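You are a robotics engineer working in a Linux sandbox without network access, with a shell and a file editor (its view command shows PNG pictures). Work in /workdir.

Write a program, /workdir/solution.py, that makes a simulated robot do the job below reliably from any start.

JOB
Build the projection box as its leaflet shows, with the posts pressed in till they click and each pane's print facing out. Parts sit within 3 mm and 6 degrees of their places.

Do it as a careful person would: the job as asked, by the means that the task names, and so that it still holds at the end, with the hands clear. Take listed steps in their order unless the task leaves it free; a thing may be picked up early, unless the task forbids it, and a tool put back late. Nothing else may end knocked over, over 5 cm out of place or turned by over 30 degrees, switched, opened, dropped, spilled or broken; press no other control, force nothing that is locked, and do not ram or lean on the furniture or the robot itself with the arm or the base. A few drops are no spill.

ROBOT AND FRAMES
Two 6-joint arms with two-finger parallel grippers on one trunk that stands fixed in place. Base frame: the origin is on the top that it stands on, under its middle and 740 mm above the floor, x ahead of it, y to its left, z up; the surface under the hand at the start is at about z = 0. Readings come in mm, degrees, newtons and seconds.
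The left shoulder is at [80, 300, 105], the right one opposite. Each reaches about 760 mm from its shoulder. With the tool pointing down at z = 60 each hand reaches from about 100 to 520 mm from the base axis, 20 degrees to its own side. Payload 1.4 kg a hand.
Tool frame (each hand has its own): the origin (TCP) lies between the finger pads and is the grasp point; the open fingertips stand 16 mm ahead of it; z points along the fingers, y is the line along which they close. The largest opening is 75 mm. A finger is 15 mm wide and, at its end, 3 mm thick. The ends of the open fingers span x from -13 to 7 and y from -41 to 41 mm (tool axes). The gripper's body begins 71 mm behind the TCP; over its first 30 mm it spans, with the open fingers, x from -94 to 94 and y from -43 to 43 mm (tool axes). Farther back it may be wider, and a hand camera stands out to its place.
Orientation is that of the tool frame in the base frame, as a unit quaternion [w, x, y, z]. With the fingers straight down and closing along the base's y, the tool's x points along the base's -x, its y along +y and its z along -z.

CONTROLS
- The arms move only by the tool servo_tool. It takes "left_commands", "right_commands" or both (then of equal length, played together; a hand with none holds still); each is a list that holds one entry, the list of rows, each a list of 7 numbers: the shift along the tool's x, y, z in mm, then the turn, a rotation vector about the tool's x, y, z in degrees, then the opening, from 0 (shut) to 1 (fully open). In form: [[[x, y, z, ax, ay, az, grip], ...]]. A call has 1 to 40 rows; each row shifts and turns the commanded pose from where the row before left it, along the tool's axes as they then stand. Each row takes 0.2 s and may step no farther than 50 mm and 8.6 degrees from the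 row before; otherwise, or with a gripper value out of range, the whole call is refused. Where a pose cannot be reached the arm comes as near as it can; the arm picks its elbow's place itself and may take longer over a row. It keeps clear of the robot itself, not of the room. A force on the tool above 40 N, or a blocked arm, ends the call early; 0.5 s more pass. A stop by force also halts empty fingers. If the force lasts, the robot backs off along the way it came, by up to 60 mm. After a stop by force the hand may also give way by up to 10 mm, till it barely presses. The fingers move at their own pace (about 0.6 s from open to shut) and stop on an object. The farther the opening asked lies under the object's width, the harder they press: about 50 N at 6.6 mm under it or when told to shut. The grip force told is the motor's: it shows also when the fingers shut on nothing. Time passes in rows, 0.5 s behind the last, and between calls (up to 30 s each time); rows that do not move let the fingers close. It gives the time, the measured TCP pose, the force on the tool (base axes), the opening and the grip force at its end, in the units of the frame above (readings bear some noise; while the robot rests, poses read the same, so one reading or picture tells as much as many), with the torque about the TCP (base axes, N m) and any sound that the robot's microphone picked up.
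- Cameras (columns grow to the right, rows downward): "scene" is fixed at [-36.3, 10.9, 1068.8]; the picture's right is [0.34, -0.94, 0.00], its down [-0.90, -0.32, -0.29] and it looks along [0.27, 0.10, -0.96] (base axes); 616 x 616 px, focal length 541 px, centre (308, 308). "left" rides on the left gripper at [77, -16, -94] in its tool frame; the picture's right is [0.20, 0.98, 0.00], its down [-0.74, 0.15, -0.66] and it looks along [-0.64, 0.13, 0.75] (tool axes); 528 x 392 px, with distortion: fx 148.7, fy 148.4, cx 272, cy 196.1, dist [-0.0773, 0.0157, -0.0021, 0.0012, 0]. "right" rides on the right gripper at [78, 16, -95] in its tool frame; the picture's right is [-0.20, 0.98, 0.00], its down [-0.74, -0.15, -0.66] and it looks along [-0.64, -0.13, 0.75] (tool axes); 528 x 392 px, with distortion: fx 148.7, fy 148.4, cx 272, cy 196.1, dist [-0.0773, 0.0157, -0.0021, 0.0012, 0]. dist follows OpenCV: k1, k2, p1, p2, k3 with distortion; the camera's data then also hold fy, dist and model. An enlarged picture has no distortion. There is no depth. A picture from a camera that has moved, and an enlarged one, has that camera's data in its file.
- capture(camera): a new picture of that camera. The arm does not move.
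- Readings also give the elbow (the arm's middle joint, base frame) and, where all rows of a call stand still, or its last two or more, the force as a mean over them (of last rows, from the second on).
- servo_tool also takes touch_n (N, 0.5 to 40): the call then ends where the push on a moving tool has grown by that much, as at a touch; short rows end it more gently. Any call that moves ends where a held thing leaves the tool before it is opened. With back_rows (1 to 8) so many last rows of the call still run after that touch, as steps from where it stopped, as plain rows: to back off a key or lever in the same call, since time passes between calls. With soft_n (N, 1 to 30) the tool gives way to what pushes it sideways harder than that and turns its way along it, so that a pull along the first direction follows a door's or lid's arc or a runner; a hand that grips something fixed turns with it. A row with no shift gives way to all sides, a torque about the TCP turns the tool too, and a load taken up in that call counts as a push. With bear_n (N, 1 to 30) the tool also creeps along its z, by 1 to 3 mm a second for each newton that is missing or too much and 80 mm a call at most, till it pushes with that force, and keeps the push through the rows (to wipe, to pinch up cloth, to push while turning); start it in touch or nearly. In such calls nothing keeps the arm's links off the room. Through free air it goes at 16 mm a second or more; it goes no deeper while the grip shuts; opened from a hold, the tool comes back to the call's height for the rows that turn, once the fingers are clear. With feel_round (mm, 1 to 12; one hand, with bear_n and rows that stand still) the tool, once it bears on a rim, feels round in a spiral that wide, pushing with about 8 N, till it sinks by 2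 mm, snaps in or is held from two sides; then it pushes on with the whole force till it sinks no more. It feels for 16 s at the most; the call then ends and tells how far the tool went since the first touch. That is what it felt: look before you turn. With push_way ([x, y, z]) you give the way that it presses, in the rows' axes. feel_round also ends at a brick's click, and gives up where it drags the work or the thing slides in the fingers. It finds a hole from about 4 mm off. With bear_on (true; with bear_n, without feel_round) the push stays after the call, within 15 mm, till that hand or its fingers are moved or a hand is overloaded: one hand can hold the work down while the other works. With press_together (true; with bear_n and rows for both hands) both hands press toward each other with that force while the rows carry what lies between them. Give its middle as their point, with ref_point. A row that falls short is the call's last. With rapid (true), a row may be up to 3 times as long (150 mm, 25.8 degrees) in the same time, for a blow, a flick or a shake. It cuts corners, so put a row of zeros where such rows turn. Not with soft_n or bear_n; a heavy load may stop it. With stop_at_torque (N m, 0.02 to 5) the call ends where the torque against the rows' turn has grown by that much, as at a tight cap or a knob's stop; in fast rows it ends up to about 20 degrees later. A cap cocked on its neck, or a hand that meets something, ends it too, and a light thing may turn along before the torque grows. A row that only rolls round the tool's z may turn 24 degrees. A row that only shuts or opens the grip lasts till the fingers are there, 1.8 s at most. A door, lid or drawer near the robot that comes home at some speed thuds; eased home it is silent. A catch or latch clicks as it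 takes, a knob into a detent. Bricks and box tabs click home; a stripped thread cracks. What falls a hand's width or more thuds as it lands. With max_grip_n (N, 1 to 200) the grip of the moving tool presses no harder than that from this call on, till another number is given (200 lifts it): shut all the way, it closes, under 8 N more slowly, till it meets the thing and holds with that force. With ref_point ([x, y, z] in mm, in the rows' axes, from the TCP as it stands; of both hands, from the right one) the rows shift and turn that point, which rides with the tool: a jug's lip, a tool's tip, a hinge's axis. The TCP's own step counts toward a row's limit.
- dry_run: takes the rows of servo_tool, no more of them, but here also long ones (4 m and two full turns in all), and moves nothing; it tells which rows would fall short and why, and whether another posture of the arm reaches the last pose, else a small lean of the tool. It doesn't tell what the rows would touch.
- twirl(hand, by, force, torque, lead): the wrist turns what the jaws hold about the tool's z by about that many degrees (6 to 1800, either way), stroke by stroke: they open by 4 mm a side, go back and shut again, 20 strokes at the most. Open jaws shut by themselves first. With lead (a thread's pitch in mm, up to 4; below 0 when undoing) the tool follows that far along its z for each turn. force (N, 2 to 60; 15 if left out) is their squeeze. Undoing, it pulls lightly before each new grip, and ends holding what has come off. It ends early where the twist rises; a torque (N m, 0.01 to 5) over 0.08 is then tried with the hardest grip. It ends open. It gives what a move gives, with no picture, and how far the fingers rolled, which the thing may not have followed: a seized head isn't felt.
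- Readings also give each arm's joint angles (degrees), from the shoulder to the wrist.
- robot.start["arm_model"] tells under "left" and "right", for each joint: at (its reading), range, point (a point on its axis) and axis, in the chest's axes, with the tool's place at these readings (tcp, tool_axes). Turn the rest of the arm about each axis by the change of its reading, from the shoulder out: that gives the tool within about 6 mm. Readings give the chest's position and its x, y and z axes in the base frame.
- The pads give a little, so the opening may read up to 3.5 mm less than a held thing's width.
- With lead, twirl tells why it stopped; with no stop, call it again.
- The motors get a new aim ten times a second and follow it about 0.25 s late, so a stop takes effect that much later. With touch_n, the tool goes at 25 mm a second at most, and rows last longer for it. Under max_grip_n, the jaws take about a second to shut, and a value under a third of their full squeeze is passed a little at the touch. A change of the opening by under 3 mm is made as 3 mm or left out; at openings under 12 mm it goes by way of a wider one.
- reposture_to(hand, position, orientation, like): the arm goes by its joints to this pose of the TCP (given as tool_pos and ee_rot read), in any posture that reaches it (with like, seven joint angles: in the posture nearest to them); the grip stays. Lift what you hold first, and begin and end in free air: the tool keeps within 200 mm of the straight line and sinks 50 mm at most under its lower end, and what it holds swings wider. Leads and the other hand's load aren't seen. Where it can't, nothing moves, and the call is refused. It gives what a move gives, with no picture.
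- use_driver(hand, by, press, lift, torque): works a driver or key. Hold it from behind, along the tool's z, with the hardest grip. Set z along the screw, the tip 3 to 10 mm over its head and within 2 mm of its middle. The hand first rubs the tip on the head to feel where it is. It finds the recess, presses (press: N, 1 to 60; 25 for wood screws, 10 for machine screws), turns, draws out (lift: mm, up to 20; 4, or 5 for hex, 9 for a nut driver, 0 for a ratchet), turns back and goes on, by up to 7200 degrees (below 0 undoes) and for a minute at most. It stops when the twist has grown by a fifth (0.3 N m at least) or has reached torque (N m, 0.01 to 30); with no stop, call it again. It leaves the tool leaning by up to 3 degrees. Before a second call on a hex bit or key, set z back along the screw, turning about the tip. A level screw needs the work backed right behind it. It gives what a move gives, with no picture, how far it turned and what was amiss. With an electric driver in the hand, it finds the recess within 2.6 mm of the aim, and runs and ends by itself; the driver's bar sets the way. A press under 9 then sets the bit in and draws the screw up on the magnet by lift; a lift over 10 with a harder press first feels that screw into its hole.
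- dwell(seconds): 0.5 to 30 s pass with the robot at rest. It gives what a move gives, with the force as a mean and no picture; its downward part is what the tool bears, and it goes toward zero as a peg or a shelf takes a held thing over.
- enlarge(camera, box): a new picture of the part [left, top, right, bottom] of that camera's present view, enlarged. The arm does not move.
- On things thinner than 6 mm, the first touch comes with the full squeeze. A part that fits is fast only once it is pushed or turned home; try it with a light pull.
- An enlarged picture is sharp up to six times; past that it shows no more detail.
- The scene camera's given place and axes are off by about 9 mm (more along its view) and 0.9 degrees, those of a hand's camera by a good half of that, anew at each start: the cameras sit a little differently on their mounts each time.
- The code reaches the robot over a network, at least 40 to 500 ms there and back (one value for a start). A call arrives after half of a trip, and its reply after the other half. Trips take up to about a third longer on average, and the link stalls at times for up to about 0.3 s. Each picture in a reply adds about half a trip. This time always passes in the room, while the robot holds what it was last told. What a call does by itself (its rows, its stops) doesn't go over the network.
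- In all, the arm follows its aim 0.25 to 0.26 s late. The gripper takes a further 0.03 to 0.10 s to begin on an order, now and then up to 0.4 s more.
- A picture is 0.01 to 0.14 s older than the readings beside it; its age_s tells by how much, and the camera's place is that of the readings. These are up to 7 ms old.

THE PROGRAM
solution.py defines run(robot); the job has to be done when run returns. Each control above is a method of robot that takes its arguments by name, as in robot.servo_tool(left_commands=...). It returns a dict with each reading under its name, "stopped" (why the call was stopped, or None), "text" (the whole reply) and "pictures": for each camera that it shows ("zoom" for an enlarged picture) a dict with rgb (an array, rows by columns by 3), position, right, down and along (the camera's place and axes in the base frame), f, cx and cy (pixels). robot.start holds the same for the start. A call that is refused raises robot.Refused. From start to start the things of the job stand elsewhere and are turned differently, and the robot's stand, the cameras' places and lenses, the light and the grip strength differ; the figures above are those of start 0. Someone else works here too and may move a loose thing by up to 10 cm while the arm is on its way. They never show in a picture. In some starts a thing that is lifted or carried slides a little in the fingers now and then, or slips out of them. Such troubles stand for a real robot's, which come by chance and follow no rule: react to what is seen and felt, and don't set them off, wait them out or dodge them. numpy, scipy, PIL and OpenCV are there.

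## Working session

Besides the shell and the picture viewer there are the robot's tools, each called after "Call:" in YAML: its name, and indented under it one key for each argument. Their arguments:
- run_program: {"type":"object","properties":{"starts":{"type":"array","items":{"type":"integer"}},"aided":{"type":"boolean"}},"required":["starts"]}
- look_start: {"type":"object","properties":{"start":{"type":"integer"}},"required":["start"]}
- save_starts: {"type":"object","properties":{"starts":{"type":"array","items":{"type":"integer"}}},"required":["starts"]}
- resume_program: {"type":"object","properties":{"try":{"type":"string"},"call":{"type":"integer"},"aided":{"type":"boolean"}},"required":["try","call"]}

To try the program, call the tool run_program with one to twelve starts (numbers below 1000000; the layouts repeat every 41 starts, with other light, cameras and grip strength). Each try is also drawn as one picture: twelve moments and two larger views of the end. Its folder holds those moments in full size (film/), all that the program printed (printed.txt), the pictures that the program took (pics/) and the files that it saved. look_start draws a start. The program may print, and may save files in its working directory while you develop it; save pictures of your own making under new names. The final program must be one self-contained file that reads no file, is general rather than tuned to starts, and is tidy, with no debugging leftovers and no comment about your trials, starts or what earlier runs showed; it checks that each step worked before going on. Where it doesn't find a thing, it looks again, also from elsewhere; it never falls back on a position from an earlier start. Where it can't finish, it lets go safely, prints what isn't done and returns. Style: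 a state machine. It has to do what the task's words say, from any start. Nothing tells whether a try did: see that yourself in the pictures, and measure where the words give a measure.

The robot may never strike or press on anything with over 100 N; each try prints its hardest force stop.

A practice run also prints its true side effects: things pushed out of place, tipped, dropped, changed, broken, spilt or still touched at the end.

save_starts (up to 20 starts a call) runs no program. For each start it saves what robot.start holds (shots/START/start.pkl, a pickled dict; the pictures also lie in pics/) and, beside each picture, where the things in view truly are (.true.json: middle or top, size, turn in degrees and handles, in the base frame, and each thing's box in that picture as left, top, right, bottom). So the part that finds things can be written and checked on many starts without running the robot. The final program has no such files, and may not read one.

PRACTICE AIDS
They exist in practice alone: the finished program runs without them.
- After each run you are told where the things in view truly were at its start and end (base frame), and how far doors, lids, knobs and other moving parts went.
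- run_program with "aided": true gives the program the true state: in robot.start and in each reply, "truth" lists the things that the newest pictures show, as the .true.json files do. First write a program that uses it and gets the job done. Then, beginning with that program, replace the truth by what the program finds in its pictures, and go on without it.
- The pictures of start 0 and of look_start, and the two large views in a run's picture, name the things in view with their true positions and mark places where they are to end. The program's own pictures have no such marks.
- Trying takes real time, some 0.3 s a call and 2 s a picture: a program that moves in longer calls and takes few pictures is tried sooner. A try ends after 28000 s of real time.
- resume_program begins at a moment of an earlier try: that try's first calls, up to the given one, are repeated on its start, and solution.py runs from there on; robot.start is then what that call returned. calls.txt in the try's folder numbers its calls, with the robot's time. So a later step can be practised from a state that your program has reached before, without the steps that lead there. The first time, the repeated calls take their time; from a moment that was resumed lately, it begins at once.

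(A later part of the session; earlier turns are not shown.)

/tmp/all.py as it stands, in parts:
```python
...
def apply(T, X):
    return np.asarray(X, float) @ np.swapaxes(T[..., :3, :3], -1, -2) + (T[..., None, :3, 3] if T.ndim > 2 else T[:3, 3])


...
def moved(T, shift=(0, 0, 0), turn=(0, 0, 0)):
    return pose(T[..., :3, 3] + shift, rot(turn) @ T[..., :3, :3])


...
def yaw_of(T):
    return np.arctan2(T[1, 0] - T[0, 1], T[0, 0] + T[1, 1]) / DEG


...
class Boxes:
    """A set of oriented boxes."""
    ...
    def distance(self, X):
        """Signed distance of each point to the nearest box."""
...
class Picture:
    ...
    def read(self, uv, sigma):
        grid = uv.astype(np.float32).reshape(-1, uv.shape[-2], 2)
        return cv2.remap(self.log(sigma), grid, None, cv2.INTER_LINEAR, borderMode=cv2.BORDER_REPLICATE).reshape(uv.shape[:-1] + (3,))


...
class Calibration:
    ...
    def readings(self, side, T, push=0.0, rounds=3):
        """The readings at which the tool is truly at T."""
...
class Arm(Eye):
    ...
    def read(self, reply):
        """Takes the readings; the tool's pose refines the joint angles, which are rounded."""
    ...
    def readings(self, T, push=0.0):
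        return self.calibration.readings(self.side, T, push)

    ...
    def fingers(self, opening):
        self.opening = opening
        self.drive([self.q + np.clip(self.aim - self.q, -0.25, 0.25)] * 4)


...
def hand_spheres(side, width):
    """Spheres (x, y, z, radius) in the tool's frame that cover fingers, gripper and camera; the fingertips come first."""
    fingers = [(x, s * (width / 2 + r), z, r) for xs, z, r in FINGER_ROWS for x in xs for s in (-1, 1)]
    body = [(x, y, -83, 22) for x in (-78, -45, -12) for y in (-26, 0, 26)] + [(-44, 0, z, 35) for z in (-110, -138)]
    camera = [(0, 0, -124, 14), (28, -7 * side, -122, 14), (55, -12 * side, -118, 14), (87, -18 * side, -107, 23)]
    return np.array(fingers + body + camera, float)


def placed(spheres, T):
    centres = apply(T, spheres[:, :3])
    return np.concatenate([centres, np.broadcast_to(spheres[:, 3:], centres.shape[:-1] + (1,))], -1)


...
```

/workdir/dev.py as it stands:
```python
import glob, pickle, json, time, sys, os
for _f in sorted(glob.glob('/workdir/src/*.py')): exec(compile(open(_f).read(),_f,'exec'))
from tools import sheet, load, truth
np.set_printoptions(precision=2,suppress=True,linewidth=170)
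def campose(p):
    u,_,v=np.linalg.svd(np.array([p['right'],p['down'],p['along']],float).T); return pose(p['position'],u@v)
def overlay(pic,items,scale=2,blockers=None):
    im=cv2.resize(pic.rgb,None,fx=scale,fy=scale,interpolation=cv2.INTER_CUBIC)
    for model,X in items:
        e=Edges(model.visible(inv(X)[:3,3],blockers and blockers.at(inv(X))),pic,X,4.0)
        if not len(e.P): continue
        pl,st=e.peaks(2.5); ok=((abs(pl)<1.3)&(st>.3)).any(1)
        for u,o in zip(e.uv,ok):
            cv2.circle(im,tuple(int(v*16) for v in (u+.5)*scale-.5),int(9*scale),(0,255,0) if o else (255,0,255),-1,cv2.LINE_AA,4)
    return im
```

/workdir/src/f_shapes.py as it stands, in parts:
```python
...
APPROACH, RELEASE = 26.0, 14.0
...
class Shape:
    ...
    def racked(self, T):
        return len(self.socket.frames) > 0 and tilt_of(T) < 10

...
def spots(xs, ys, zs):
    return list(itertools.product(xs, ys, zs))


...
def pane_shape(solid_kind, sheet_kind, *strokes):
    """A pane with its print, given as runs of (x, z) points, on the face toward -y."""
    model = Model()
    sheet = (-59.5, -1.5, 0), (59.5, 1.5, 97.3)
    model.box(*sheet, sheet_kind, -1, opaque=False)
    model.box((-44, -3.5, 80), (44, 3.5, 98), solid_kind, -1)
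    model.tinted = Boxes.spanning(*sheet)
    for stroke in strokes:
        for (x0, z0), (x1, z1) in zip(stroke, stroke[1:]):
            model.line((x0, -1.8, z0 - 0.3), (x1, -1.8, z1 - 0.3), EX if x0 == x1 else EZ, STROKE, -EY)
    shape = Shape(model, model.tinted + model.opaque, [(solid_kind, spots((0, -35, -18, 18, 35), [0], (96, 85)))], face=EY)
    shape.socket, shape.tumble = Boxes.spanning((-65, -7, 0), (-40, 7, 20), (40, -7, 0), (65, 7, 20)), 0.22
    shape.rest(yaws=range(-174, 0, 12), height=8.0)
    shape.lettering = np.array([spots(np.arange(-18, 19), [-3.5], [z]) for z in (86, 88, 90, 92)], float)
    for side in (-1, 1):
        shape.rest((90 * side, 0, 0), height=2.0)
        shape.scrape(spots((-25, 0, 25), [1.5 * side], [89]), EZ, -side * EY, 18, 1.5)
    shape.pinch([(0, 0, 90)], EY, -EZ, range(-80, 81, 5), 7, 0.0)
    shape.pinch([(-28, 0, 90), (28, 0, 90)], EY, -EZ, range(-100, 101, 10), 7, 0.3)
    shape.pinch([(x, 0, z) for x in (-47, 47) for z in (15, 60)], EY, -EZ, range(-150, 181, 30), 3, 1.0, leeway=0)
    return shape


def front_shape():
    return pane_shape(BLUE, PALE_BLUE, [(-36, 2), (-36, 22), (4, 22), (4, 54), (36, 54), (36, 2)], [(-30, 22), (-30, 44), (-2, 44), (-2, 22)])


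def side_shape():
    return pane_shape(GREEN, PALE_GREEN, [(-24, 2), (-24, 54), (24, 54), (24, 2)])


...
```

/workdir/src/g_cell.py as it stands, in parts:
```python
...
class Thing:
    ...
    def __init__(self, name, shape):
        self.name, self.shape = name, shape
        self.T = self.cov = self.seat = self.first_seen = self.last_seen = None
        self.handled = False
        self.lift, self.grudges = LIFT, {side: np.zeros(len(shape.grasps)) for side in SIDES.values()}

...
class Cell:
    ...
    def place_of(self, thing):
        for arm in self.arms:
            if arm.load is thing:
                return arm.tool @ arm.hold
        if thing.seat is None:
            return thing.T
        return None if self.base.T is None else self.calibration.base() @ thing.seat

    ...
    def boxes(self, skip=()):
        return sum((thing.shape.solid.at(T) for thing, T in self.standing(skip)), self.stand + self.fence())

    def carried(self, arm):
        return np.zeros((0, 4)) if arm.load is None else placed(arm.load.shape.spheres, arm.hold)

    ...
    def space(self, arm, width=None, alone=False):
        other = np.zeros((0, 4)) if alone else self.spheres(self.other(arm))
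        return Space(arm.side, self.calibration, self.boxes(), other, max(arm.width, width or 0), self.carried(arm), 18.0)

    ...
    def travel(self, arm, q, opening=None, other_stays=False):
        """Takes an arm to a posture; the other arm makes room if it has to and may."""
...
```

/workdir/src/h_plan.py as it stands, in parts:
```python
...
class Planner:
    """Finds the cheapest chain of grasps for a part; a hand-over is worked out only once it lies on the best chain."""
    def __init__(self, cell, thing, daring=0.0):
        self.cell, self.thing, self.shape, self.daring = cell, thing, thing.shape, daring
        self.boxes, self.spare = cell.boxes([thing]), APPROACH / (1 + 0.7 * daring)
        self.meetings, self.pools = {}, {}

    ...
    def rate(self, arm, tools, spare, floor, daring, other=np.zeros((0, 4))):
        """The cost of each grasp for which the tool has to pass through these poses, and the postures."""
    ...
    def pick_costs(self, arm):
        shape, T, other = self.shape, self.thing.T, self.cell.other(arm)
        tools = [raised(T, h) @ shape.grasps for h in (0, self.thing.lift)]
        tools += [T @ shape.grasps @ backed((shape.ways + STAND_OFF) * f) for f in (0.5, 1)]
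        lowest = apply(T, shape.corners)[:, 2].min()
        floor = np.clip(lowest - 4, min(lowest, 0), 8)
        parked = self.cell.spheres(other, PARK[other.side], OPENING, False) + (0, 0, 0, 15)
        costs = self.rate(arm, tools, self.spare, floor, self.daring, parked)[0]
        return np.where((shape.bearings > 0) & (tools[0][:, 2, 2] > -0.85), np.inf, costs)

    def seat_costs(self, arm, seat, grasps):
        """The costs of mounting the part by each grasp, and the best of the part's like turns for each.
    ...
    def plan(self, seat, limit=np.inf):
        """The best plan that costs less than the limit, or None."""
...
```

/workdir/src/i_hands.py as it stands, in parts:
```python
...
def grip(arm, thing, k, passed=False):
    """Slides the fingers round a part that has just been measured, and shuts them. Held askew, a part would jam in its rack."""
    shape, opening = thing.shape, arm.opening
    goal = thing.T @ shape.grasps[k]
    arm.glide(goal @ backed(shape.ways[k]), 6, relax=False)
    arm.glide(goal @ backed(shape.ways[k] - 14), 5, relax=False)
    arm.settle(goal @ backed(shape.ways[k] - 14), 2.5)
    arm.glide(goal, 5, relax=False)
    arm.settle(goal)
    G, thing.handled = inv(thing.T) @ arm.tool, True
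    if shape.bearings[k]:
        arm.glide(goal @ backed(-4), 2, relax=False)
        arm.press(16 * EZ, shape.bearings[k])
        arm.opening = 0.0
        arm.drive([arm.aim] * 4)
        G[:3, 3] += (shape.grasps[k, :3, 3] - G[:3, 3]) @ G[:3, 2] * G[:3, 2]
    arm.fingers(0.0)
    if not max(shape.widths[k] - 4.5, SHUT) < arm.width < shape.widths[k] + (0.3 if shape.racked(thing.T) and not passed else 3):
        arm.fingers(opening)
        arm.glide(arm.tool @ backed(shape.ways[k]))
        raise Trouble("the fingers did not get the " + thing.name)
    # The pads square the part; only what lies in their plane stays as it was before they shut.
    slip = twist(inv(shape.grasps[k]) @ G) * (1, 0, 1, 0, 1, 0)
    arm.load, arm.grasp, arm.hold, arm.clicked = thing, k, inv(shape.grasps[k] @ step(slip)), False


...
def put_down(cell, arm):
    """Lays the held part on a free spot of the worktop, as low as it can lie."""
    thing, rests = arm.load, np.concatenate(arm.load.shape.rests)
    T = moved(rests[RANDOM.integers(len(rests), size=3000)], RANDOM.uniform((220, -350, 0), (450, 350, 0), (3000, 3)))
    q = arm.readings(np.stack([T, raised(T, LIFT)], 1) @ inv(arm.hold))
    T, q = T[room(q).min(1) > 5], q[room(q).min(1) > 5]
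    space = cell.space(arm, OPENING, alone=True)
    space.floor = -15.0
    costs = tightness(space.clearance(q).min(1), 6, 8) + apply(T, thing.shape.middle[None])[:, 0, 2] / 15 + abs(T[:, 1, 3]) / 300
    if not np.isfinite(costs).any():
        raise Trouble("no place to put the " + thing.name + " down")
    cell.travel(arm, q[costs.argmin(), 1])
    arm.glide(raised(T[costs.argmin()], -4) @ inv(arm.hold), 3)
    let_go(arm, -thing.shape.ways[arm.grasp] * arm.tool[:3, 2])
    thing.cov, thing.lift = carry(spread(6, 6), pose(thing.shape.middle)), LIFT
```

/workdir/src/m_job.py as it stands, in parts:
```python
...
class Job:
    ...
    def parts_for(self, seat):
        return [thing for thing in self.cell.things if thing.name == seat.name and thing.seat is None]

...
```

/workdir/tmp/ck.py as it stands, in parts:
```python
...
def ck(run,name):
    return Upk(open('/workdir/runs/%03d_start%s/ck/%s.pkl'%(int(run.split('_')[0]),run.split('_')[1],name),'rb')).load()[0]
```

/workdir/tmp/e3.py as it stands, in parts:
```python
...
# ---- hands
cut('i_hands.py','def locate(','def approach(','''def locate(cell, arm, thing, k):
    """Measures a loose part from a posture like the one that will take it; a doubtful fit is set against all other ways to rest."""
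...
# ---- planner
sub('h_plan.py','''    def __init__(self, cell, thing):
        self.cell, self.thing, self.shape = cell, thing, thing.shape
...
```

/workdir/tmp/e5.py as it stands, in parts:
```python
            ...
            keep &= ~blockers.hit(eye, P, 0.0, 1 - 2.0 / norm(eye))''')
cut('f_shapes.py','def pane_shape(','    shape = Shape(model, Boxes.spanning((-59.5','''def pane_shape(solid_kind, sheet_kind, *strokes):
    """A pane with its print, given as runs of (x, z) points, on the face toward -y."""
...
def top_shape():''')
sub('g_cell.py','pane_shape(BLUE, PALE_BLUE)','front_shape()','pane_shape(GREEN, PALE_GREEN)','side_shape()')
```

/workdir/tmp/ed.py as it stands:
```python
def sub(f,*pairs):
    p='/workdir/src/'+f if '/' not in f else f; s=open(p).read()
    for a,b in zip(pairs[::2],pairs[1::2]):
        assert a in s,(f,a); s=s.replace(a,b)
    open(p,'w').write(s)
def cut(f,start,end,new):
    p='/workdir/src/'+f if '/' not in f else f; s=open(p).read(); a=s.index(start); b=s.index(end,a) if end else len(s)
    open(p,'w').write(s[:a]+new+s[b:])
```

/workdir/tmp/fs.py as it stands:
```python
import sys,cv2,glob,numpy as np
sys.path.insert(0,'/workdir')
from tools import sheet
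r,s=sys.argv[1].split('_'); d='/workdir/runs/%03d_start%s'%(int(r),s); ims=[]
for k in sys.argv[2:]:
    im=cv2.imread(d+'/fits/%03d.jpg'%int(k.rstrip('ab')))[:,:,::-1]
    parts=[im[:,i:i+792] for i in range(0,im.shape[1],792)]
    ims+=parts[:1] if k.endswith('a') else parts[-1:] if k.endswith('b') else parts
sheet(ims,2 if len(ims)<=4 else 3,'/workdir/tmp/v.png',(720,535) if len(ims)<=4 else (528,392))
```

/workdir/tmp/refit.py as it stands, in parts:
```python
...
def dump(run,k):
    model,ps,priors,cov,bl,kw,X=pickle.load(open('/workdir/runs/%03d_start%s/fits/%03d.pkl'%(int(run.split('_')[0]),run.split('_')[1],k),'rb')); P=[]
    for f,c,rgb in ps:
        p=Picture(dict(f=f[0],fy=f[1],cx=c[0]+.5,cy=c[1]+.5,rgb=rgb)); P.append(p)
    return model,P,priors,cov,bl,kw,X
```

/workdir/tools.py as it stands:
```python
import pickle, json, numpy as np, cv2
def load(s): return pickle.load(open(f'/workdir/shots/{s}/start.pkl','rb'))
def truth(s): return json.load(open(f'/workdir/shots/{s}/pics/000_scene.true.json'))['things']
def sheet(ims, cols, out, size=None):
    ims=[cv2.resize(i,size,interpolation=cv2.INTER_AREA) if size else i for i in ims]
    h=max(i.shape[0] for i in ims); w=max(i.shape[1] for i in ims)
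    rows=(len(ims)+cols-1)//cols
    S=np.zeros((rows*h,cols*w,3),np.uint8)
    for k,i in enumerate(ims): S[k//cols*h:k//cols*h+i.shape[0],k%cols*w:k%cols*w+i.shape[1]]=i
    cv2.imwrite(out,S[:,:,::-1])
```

```bash
cd /workdir && sed -n 560,645p runs/050_start300/log.txt | cut -c1-200; cat tmp/ck.py
```

```text
480 1040.7 STATE pass_on (real 1957 s)
481 1045.5    text ['stopped in row 8 (left hand): the held thing left the tool; the commanded pose is now the measured one']
482 1046.3 PRINT Setback in the state 'pass_on': stopped in row 8 (left hand): the held thing left the tool; the commanded pose is now the measured one
482 1046.3 TROUBLE drive:130 < follow:156 < swing:172 < go:156 < travel:165 < hand_over:134 < pass_on:153 < step:30 Trouble
482 1046.3 STATE recover (real 1964 s)
483 1048.4 STATE search (real 1965 s)
484 1048.4 SHIFT blue pane [-19.   0. -32.] -6 tilt 105
485 1048.4   fit178 spot s blue pane share 0.43 n 404 moved [  39.6  -56.5  -26.    -1.2 -109.1 -138. ] d 1539 7.2s
486 1048.4   fit179 spot s blue pane share 0.94 n 233 moved [  8.5 -16.4   2.   -7.5  23.6 177.7] d 1550 4.6s
486 1048.4   fit180 spot s blue pane share 0.94 n 233 moved [-0.   0.1 -0.   0.1  0.  -0. ] d 1550 1.6s
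486 1048.4  spot scene blue pane 0.90 (0 -6 -19, 0 0)
486 1048.4 STATE choose (real 1983 s)
486 1048.4   plan blue pane None
486 1048.4   plan blue pane None
486 1048.4   plan blue pane None
486 1048.4 STATE survey (real 1985 s)
491 1065.5   fit181 sight r blue pane share 0.72 n 215 moved [-6.4 17.9  6.2  2.4 -1.6 -4. ] d 219 1.5s
491 1065.5   sight true error (-1 3 -5, -5 2)
493 1065.5   fit182 spot r blue pane share 0.66 n 291 moved [ -16.1   25.6   -1.4   -0.5   14.1 -163. ] d 305 4.6s
493 1065.5   fit183 spot r blue pane share 0.65 n 290 moved [ 0.6 -0.6 -0.5  0.4 -0.2  0.3] d 306 2.8s
494 1065.5   fit184 spot r blue pane share 0.60 n 309 moved [  5.9 -26.1   7.5  -4.3  30.7 171. ] d 221 4.5s
495 1065.5   fit185 spot r blue pane share 0.42 n 261 moved [ -9.8 -17.2  -2.2  -2.8   9.4 -14.2] d 305 5.5s
496 1065.5   fit186 spot r blue pane share 0.57 n 234 moved [-5.1  4.7  6.8 13.4  6.5  2.6] d 259 4.0s
496 1065.5  spot right blue pane 0.61 (-85 31 -37, -169 -24)BAD
500 1079.2   fit187 sight r blue pane share 0.90 n 238 moved [ 2.5  1.3 -5.4 -3.3  1.2  2. ] d 244 3.2s
500 1079.2   sight true error (1 0 0, -1 0)
501 1079.2   plan blue pane ([('r', 6, 90), ('l', 131, 29)], 7.5)
501 1079.2 STATE locate (real 2039 s)
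504 1084.5   fit188 sight r blue pane share 0.88 n 272 moved [ 0.   0.3 -0.7  0.5 -0.1 -0.3] d 250 1.2s
504 1084.5   sight true error (2 0 0, -2 0)
505 1084.5   plan blue pane ([('r', 6, 90), ('l', 131, 29)], 7.5)
505 1084.5 STATE pick (real 2046 s)
508 1089.2   fit189 sight r blue pane share 0.75 n 289 moved [-0.1  0.   0.4 -0.5  0.1 -0.4] d 194 1.5s
508 1089.2   sight true error (1 0 0, -2 0)
516 1101.5   press right 4.0 [234.9 -88.2  26.3] [-1.  2. 12.] True
518 1104.6   fingers right 0.0 0.0 [-1. -0.  4.]
519 1106.5   fingers right 44.0 43.5 [1. 1. 5.]
520 1108.7 PRINT Setback in the state 'pick': the fingers did not get the blue pane
520 1108.7 TROUBLE grip:98 < pick:140 < step:30 Trouble
520 1108.7 STATE recover (real 2068 s)
522 1112.4   fingers left 14.0 13.9 [ 0.  0. -0.]
522 1112.4 STATE search (real 2070 s)
522 1112.4 STATE choose (real 2070 s)
522 1112.4   plan blue pane ([('l', 7, 90), ('r', 178, 150), ('l', 57, 29)], 9.4)
522 1112.4 STATE locate (real 2073 s)
527 1125.2 SHIFT blue pane [ 2. -2.  0.] 1 tilt 105
527 1125.2 SHIFT green pane [ 2. -2.  0.] 1 tilt 2
527 1125.2 SHIFT parts board [ 3. -2.  0.] 1 tilt 0
527 1125.2   fit190 sight l blue pane share 0.84 n 219 moved [ 1.3 -0.6 -0.8  0.4  0.9  1.4] d 245 2.3s
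527 1125.2   sight true error (0 0 0, 0 0)
529 1125.2   fit191 spot l blue pane share 0.38 n 277 moved [  10.8   -7.5    2.9   11.2   -9.5 -172.4] d 237 4.4s
530 1125.2   fit192 spot l blue pane share 0.85 n 278 moved [-16.1  31.1   7.1  14.7   5.6  -1.7] d 245 3.8s
530 1125.2   fit193 spot l blue pane share 0.85 n 278 moved [-0.1  0.1 -0.  -0.1 -0.  -0.1] d 244 1.8s
530 1125.2  spot left blue pane 0.81 (-6 -1 0, -1 0)
531 1125.2   plan blue pane ([('l', 7, 90), ('r', 178, 150), ('l', 57, 29)], 9.6)
531 1125.2 STATE pick (real 2101 s)
534 1134.8   fit194 sight l blue pane share 0.82 n 260 moved [ 0.4 -0.4  0.2  0.  -0.1  0.3] d 209 1.7s
534 1134.8   sight true error (0 0 -1, 0 0)
542 1147.4   press left 4.0 [235.1 -85.6  23. ] [ 0. -3. 10.] True
544 1150.7   fingers left 0.0 0.0 [-1.  1.  2.]
545 1152.3   fingers left 44.0 43.8 [ 1. -0.  2.]
546 1154.9 PRINT Setback in the state 'pick': the fingers did not get the blue pane
546 1154.9 TROUBLE grip:98 < pick:140 < step:30 Trouble
546 1154.9 STATE recover (real 2124 s)
547 1157.1 STATE search (real 2125 s)
547 1157.1 STATE choose (real 2125 s)
547 1157.1   plan blue pane ([('r', 6, 90), ('l', 131, 29)], 10.2)
547 1157.1 STATE locate (real 2127 s)
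552 1170.3 SHIFT blue pane [-5.  3.  0.] 6 tilt 106
552 1170.3 SHIFT green pane [-7.  2.  0.] 0 tilt 3
552 1170.3 SHIFT parts board [-7.  1.  0.] 0 tilt 0
552 1170.3   fit195 sight r blue pane share 0.94 n 262 moved [-7.6  2.9  4.3  0.5  5.5 -0.7] d 252 0.6s
552 1170.3   sight true error (1 0 0, 0 0)
554 1170.3   fit196 spot r blue pane share 0.93 n 311 moved [  -1.6  -32.4    9.6   -5.9  -24.4 -178. ] d 252 1.2s
554 1170.3   fit197 spot r blue pane share 0.94 n 311 moved [ 0.   0.1  0.   0.  -0.   0. ] d 252 1.6s
554 1170.3  spot right blue pane 0.90 (-5 -1 0, -1 0)
555 1170.3   plan blue pane ([('r', 6, 90), ('l', 131, 29)], 10.4)
555 1170.3 STATE pick (real 2145 s)
558 1177.6   fit198 sight r blue pane share 0.74 n 286 moved [ 0.7 -0.5  0.  -0.7 -0.1 -0.4] d 193 2.3s
558 1177.6   sight true error (1 -1 0, -1 -1)
566 1190.1   press right 4.0 [226.1 -90.3  25.9] [-1.  1. 12.] True
568 1193.1   fingers right 0.0 0.0 [-1. -0.  3.]
569 1194.9   fingers right 44.0 43.8 [1. 0. 3.]
570 1197.3 PRINT Setback in the state 'pick': the fingers did not get the blue pane
570 1197.3 TROUBLE grip:98 < pick:140 < step:30 Trouble
570 1197.3 STATE recover (real 2169 s)
import sys; sys.path[:0]=['/workdir','/workdir/tmp']
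from dev import *
class Upk(pickle.Unpickler):
    def persistent_load(s,i): return None
def ck(run,name):
    return Upk(open('/workdir/runs/%03d_start%s/ck/%s.pkl'%(int(run.split('_')[0]),run.split('_')[1],name),'rb')).load()[0]
```

```bash
cd /workdir && python tmp/fs.py 50_300 187 189 190 195
```

```text
(no output)
```

View /workdir/tmp/v.png

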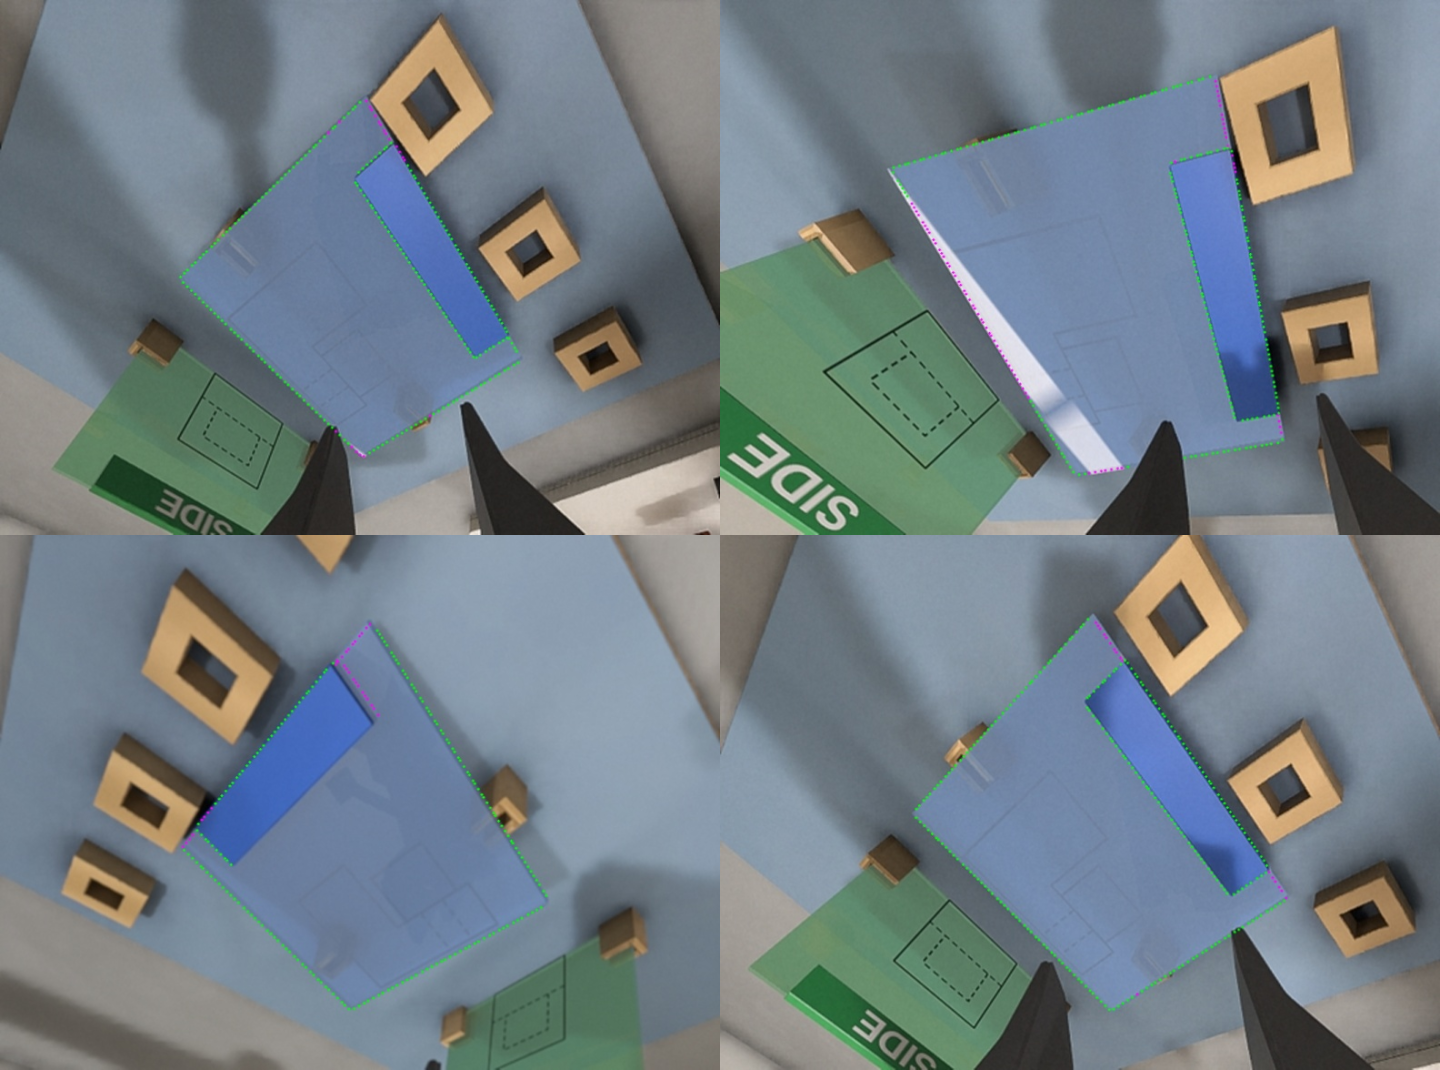

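```bash
cd /workdir && cat > tmp/e1.py <<'EOF'
from ed import *
sub("g_cell.py", """        self.handled = False
""", """        self.handled, self.rack = False, Boxes()
""", """    def carried(self, arm):
""", '''    def racks(self):
        """The racks that parts have been taken from; they are low enough to be in the way of fingertips only."""
        return sum((thing.rack for thing in self.things), Boxes())

    def carried(self, arm):
''')
sub("i_hands.py", """    G, thing.handled = inv(thing.T) @ arm.tool, True
""", """    if shape.racked(thing.T) and not thing.handled:
        thing.rack = shape.socket.at(thing.T)
    G, thing.handled = inv(thing.T) @ arm.tool, True
""", """    space.floor = -15.0
""", """    space.floor, space.boxes = -15.0, space.boxes + cell.racks()
""")
sub("h_plan.py", """        self.boxes, self.spare = cell.boxes([thing]), APPROACH / (1 + 0.7 * daring)
""", """        self.boxes, self.spare = cell.boxes([thing]) + (cell.racks() if daring < 2 else Boxes()), APPROACH / (1 + 0.7 * daring)
""")
sub("f_shapes.py", """spots((-25, 0, 25), [1.5 * side], [89])""", """spots(range(-36, 37, 6), [1.5 * side], [89])""")
EOF
cd tmp && python e1.py; cd ..; cat tmp/build.sh; tmp/build.sh dev; cat > tmp/t6.py <<'EOF'
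from ck import *
import glob
run='50_300'
job=ck(run,sys.argv[1]); cell=job.cell
fresh=Job.__new__(Job)
shapes={'blue pane':front_shape(),'green pane':side_shape()}
names=sorted(glob.glob('/workdir/runs/050_start300/ck/*_pick.pkl'),key=lambda f:int(f.split('/')[-1].split('_')[0]))
for t in cell.things:
    t.rack=Boxes()
    if t.name in shapes: t.shape=shapes[t.name]; t.grudges={s:np.zeros(len(t.shape.grasps)) for s in (1,-1)}
for f in names:
    j=ck(run,f.split('/')[-1][:-4]); t=j.plan.thing
    if t.shape.racked(t.T) and not t.handled:
        cell.things[j.cell.things.index(t)].rack=t.shape.socket.at(t.T); print(t.name,t.T[:3,3].round(),round(yaw_of(t.T)))
th=job.parts_for(job.seat)[0]; shape=th.shape
print('racks in pane frame',apply(inv(th.T),cell.racks().frames[:,:3,3]).round())
for daring in (0,1,2):
    P=Planner(cell,th,daring)
    for arm in cell.arms:
        c=P.pick_costs(arm); print(daring,arm.name,[(int(k),shape.grasps[k][:3,3].round().tolist()[0],round(c[k],1)) for k in np.flatnonzero(np.isfinite(c))])
    t0=time.time(); p=P.plan(job.seat); print(p and (p.cost,[(a.name,k) for a,k in p.holds]),time.time()-t0)
    # gaps to the racks
    ks=np.flatnonzero((shape.bearings>0)&((th.T@shape.grasps)[:,2,2]<-.85))
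    tips=placed(hand_spheres(1,18+P.spare)[:TIPS],th.T@shape.grasps[ks])
    print((cell.racks().distance(tips[...,:3])-tips[...,3]).min(-1).round())
EOF
cd tmp && python t6.py 505_pick
```

```text
#!/bin/bash
# final: self-contained; dev: stub
cd /workdir
if [ "$1" = dev ]; then printf 'import sys\nsys.path.insert(0,"/workdir")\nfrom devrun import run\n' > solution.py; else cat src/*.py > solution.py; python -m py_compile solution.py; fi
wc -l solution.py
3 solution.py
post [ 199. -151.   20.] -4
post [207. -30.  20.] -4
post [205. -91.  21.] -4
post [ 193. -210.   22.] -5
blue pane [ 292. -118.    8.] -95
racks in pane frame [[-55. -12.  39.]
 [ 50. -11.  28.]
 [105.  11. 112.]
 [ 46.   8. 117.]
 [-74.   7. 131.]
 [-13.   8. 122.]]
0 left []
0 right []
None 0.07989835739135742
[ -1.  -3.  -7.  -8. -10. -10. -10. -10. -10. -10. -10. -10. -10.  -9.  -4.  -3.  -3.  -0.  -2.  -4.  -1.  -5.  -7.  -8.  -8.  -8.]
1 left [(43, 9.0, np.float64(3.9))]
1 right []
(np.float64(10.927214046509224), [('left', 43), ('right', 196), ('left', 97)]) 1.340282678604126
[-1. -2. -4. -4. -4. -5. -5. -5. -6. -6. -6. -6. -5. -6. -4. -3. -2. -0. -1. -3. -2. -3. -8. -9. -9. -9.]
2 left [(27, -39.0, np.float64(1.6)), (29, -33.0, np.float64(1.6)), (31, -27.0, np.float64(1.7)), (33, -21.0, np.float64(1.7)), (35, -15.0, np.float64(1.7)), (37, -9.0, np.float64(1.7)), (39, -3.0, np.float64(1.8)), (41, 3.0, np.float64(1.9)), (43, 9.0, np.float64(2.0)), (45, 15.0, np.float64(2.2)), (47, 21.0, np.float64(2.9))]
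2 right [(26, -33.0, np.float64(1.6)), (28, -27.0, np.float64(1.6)), (30, -21.0, np.float64(1.6)), (32, -15.0, np.float64(1.6)), (34, -9.0, np.float64(1.6)), (36, -3.0, np.float64(1.6)), (38, 3.0, np.float64(1.7)), (40, 9.0, np.float64(1.7)), (42, 15.0, np.float64(1.7)), (44, 21.0, np.float64(1.7)), (46, 27.0, np.float64(1.7)), (48, 33.0, np.float64(1.7)), (50, 39.0, np.float64(1.7))]
(np.float64(5.953521023224085), [('right', 26), ('left', 171)]) 0.8512606620788574
[-0. -1. -2. -2. -2. -2. -3. -3. -3. -4. -3. -3. -3. -3. -3. -2. -2. -0. -0. -2. -2. -3. -6. -6. -7. -7.]
```

```bash
cd /workdir && sed -n 120,190p src/a_geometry.py; cat > tmp/e1.py <<'EOF'
from ed import *
sub("h_plan.py", """        self.boxes, self.spare = cell.boxes([thing]) + (cell.racks() if daring < 2 else Boxes()), APPROACH / (1 + 0.7 * daring)
""", """        self.boxes, self.spare = cell.boxes([thing]), APPROACH / (1 + 0.7 * daring)
""", """        costs = self.rate(arm, tools, self.spare, floor, self.daring, parked)[0]
""", """        costs = self.rate(arm, tools, self.spare, floor, self.daring, parked)[0]
        tips = np.array([placed(hand_spheres(arm.side, w + self.spare)[:TIPS], G) for G, w in zip(tools[0], shape.widths)])
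        costs += 0.7 * np.maximum(2 - (self.cell.racks().distance(tips[..., :3]) - tips[..., 3]).min(-1), 0)
""")
EOF
cd tmp && python e1.py; python t6.py 505_pick | cut -c1-700
```

```text
def norm(v):
    return np.linalg.norm(v, axis=-1)


def unit(v):
    return v / np.maximum(norm(v), 1e-9)[..., None]


class Boxes:
    """A set of oriented boxes."""

    def __init__(self, frames=(), halves=()):
        self.frames = np.array(frames, float).reshape(-1, 4, 4)
        self.halves = np.array(halves, float).reshape(-1, 3)

    @staticmethod
    def spanning(*corners):
        lo, hi = np.array(corners, float).reshape(-1, 2, 3).transpose(1, 0, 2)
        return Boxes(pose((lo + hi) / 2), abs(hi - lo) / 2)

    def __add__(self, other):
        return Boxes(np.r_[self.frames, other.frames], np.r_[self.halves, other.halves])

    def at(self, T):
        return Boxes(T @ self.frames, self.halves)

    def grown(self, margin):
        return Boxes(self.frames, np.maximum(self.halves + margin, 0.01))

    def corners(self):
        signs = np.array(list(itertools.product((-1, 1), repeat=3)))
        return apply(self.frames, signs * self.halves[:, None]).reshape(-1, 3)

    def skin(self, pitch):
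        """Points on the boxes' faces, at most pitch apart."""
        points = []
        for frame, half in zip(self.frames, self.halves):
            axes = [np.linspace(-h, h, int(np.ceil(2 * h / pitch)) + 1) for h in half]
            grid = np.stack(np.meshgrid(*axes), -1).reshape(-1, 3)
            points.append(apply(frame, grid[(abs(grid) > half - 1e-6).any(1)]))
        return np.concatenate(points)

    def distance(self, X):
        """Signed distance of each point to the nearest box."""
        X = np.asarray(X, np.float32)
        best = np.full(X.shape[:-1], 999, np.float32)
        for frame, half in zip(self.frames.astype(np.float32), self.halves.astype(np.float32)):
            d = abs((X - frame[:3, 3]) @ frame[:3, :3]) - half
            out = np.maximum(d, 0)
            outside = np.sqrt(out[..., 0] ** 2 + out[..., 1] ** 2 + out[..., 2] ** 2)
            inside = np.minimum(np.maximum(np.maximum(d[..., 0], d[..., 1]), d[..., 2]), 0)
            best = np.minimum(best, outside + inside)
        return best

    def hit(self, eye, X, near, far):
        """Which of the rays from the eye through X meet a box between these fractions of the way."""
        if not len(self.frames):
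            return np.zeros(len(X), bool)
        back = inv(self.frames)
        origin = apply(back, eye[None])
        ray = apply(back, X) - origin
        ray[abs(ray) < 1e-9] = 1e-9
        a, b = (-self.halves[:, None] - origin) / ray, (self.halves[:, None] - origin) / ray
        enter, leave = np.minimum(a, b).max(-1), np.maximum(a, b).min(-1)
        return (np.maximum(enter, near) < np.minimum(leave, far)).any(0)
post [ 199. -151.   20.] -4
post [207. -30.  20.] -4
post [205. -91.  21.] -4
post [ 193. -210.   22.] -5
blue pane [ 292. -118.    8.] -95
racks in pane frame [[-55. -12.  39.]
 [ 50. -11.  28.]
 [105.  11. 112.]
 [ 46.   8. 117.]
 [-74.   7. 131.]
 [-13.   8. 122.]]
0 left [(27, -39.0, np.float64(5.4)), (29, -33.0, np.float64(9.0)), (31, -27.0, np.float64(10.3)), (33, -21.0, np.float64(10.4)), (35, -15.0, np.float64(10.5)), (37, -9.0, np.float64(10.7)), (39, -3.0, np.float64(10.4)), (41, 3.0, np.float64(6.4)), (43, 9.0, np.float64(4.7)), (45, 15.0, np.float64(8.0))]
0 right [(26, -33.0, np.float64(4.0)), (28, -27.0, np.float64(8.3)), (30, -21.0, np.float64(10.1)), (32, -15.0, np.float64(10.3)), (34, -9.0, np.float64(10.4)), (36, -3.0, np.float64(10.4)), (38, 3.0, np.float64(10.3)), (40, 9.0, np.float64(6.6)), (42, 15.0, np.float64(6.1)), (44, 21.0, np.float64(5.3)), (46, 27.0, np.float64(4.6)), (48, 33.0, np.float64(8.7)), (50, 39.0, np.float64(9.7))]
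(np.float64(9.322940110525472), [('right', 26), ('left', 171)]) 1.267068862915039
[ -1.  -3.  -7.  -8. -10. -10. -10. -10. -10. -10. -10. -10. -10.  -9.  -4.  -3.  -3.  -0.  -2.  -4.  -1.  -5.  -7.  -8.  -8.  -8.]
1 left [(27, -39.0, np.float64(4.8)), (29, -33.0, np.float64(5.9)), (31, -27.0, np.float64(6.4)), (33, -21.0, np.float64(6.8)), (35, -15.0, np.float64(7.3)), (37, -9.0, np.float64(7.3)), (39, -3.0, np.float64(7.3)), (41, 3.0, np.float64(5.4)), (43, 9.0, np.float64(3.9)), (45, 15.0, np.float64(6.1)), (47, 21.0, np.float64(7.4))]
1 right [(26, -33.0, np.float64(4.1)), (28, -27.0, np.float64(5.8)), (30, -21.0, np.float64(6.2)), (32, -15.0, np.float64(6.7)), (34, -9.0, np.float64(7.1)), (36, -3.0, np.float64(7.1)), (38, 3.0, np.float64(7.0)), (40, 9.0, np.float64(5.8)), (42, 15.0, np.float64(4.7)), (44, 21.0, np.float64(3.9)), (46, 27.0, np.float64(4.4)), (48, 33.0, np.float64(8.6)), (50, 39.0, np.float64(9.7))]
(np.float64(8.78736077001395), [('right', 26), ('left', 171)]) 0.8273875713348389
[-1. -2. -4. -4. -4. -5. -5. -5. -6. -6. -6. -6. -5. -6. -4. -3. -2. -0. -1. -3. -2. -3. -8. -9. -9. -9.]
2 left [(27, -39.0, np.float64(3.7)), (29, -33.0, np.float64(4.3)), (31, -27.0, np.float64(4.7)), (33, -21.0, np.float64(5.2)), (35, -15.0, np.float64(5.6)), (37, -9.0, np.float64(5.6)), (39, -3.0, np.float64(5.6)), (41, 3.0, np.float64(5.0)), (43, 9.0, np.float64(3.4)), (45, 15.0, np.float64(5.2)), (47, 21.0, np.float64(6.3))]
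2 right [(26, -33.0, np.float64(3.2)), (28, -27.0, np.float64(4.2)), (30, -21.0, np.float64(4.6)), (32, -15.0, np.float64(5.0)), (34, -9.0, np.float64(5.5)), (36, -3.0, np.float64(5.4)), (38, 3.0, np.float64(5.4)), (40, 9.0, np.float64(5.5)), (42, 15.0, np.float64(4.1)), (44, 21.0, np.float64(3.3)), (46, 27.0, np.float64(4.4)), (48, 33.0, np.float64(7.6)), (50, 39.0, np.float64(8.0))]
(np.float64(7.58837352795431), [('right', 26), ('left', 171)]) 0.8345379829406738
[-0. -1. -2. -2. -2. -2. -3. -3. -3. -4. -3. -3. -3. -3. -3. -2. -2. -0. -0. -2. -2. -3. -6. -6. -7. -7.]
```

```bash
cd /workdir && cat > tmp/p_drop2.py <<'EOF'
def _install(job,cell,start):
    old=Job.carry; rng=np.random.default_rng(start)
    def carry(self):
        t=self.plan.thing; arm=self.holder
        if 'pane' in t.name and not any(getattr(u,'dropped',0) for u in cell.things):
            t.dropped=1; T=cell.place_of(t)
            for f in range(5):
                G=moved(T,np.r_[rng.normal(size=2)*20,rng.uniform(0,40)],rng.normal(size=3)*8)
                try: cell.travel(arm,arm.readings(G@inv(arm.hold))); break
                except Trouble: pass
            log('DROP at',cell.place_of(t)[:3,3].round())
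            arm.fingers(arm.width+12); arm.fingers(0.0)
        return old(self)
    Job.carry=carry
_s=int(HERE.split('start')[1])
if _s>307: _install(job,cell,_s)
EOF
python - <<'EOF'
import json
json.dump({"dump":1,"setbacks":11,"patch":open('/workdir/tmp/p_drop2.py').read()},open('/workdir/tmp/cfg.json','w'))
EOF
df -h /workdir | tail -1; rm -rf runs/04[0-5]*/fits; cat tmp/stat.py
```

```text
/dev/vda        252G   42G   40G  51% /
import sys,re,glob,collections
for d in sorted(sum((glob.glob('/workdir/runs/%03d_start*'%int(r)) for r in sys.argv[1:]),[]),key=lambda d:(d.split('_')[0],int(d.split('start')[1]))):
    out=[]; cur=None; srch=0
    for l in open(d+'/log.txt'):
        w=l.split()
        if len(w)<3: continue
        if w[2]=='STATE':
            if w[3]=='choose':
                if cur: out.append(cur)
                else: srch=w[0]
                cur=dict(n='',h=0,m=0,a=0,i=0,t=0,c=w[0])
            if cur:
                cur['h']+=w[3]=='pass_on'; cur['m']+=w[3]=='back_off'; cur['t']+=w[3]=='recover'
        elif cur:
            if w[2]=='plan': cur['n']=w[3][:2]
            cur['a']+=w[2]=='align' and w[3]=='False'; cur['i']+=w[2]=='inspect' and w[3]=='False'
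    print(d.split('/')[-1][1:].replace('start',''),'s%s'%srch,' '.join(c['n']+''.join('%s%d'%(k.upper(),c[k]) for k in 'hmait' if c[k]) for c in out+[cur or dict(n='',h=0,m=0,a=0,i=0,t=0)]))
```

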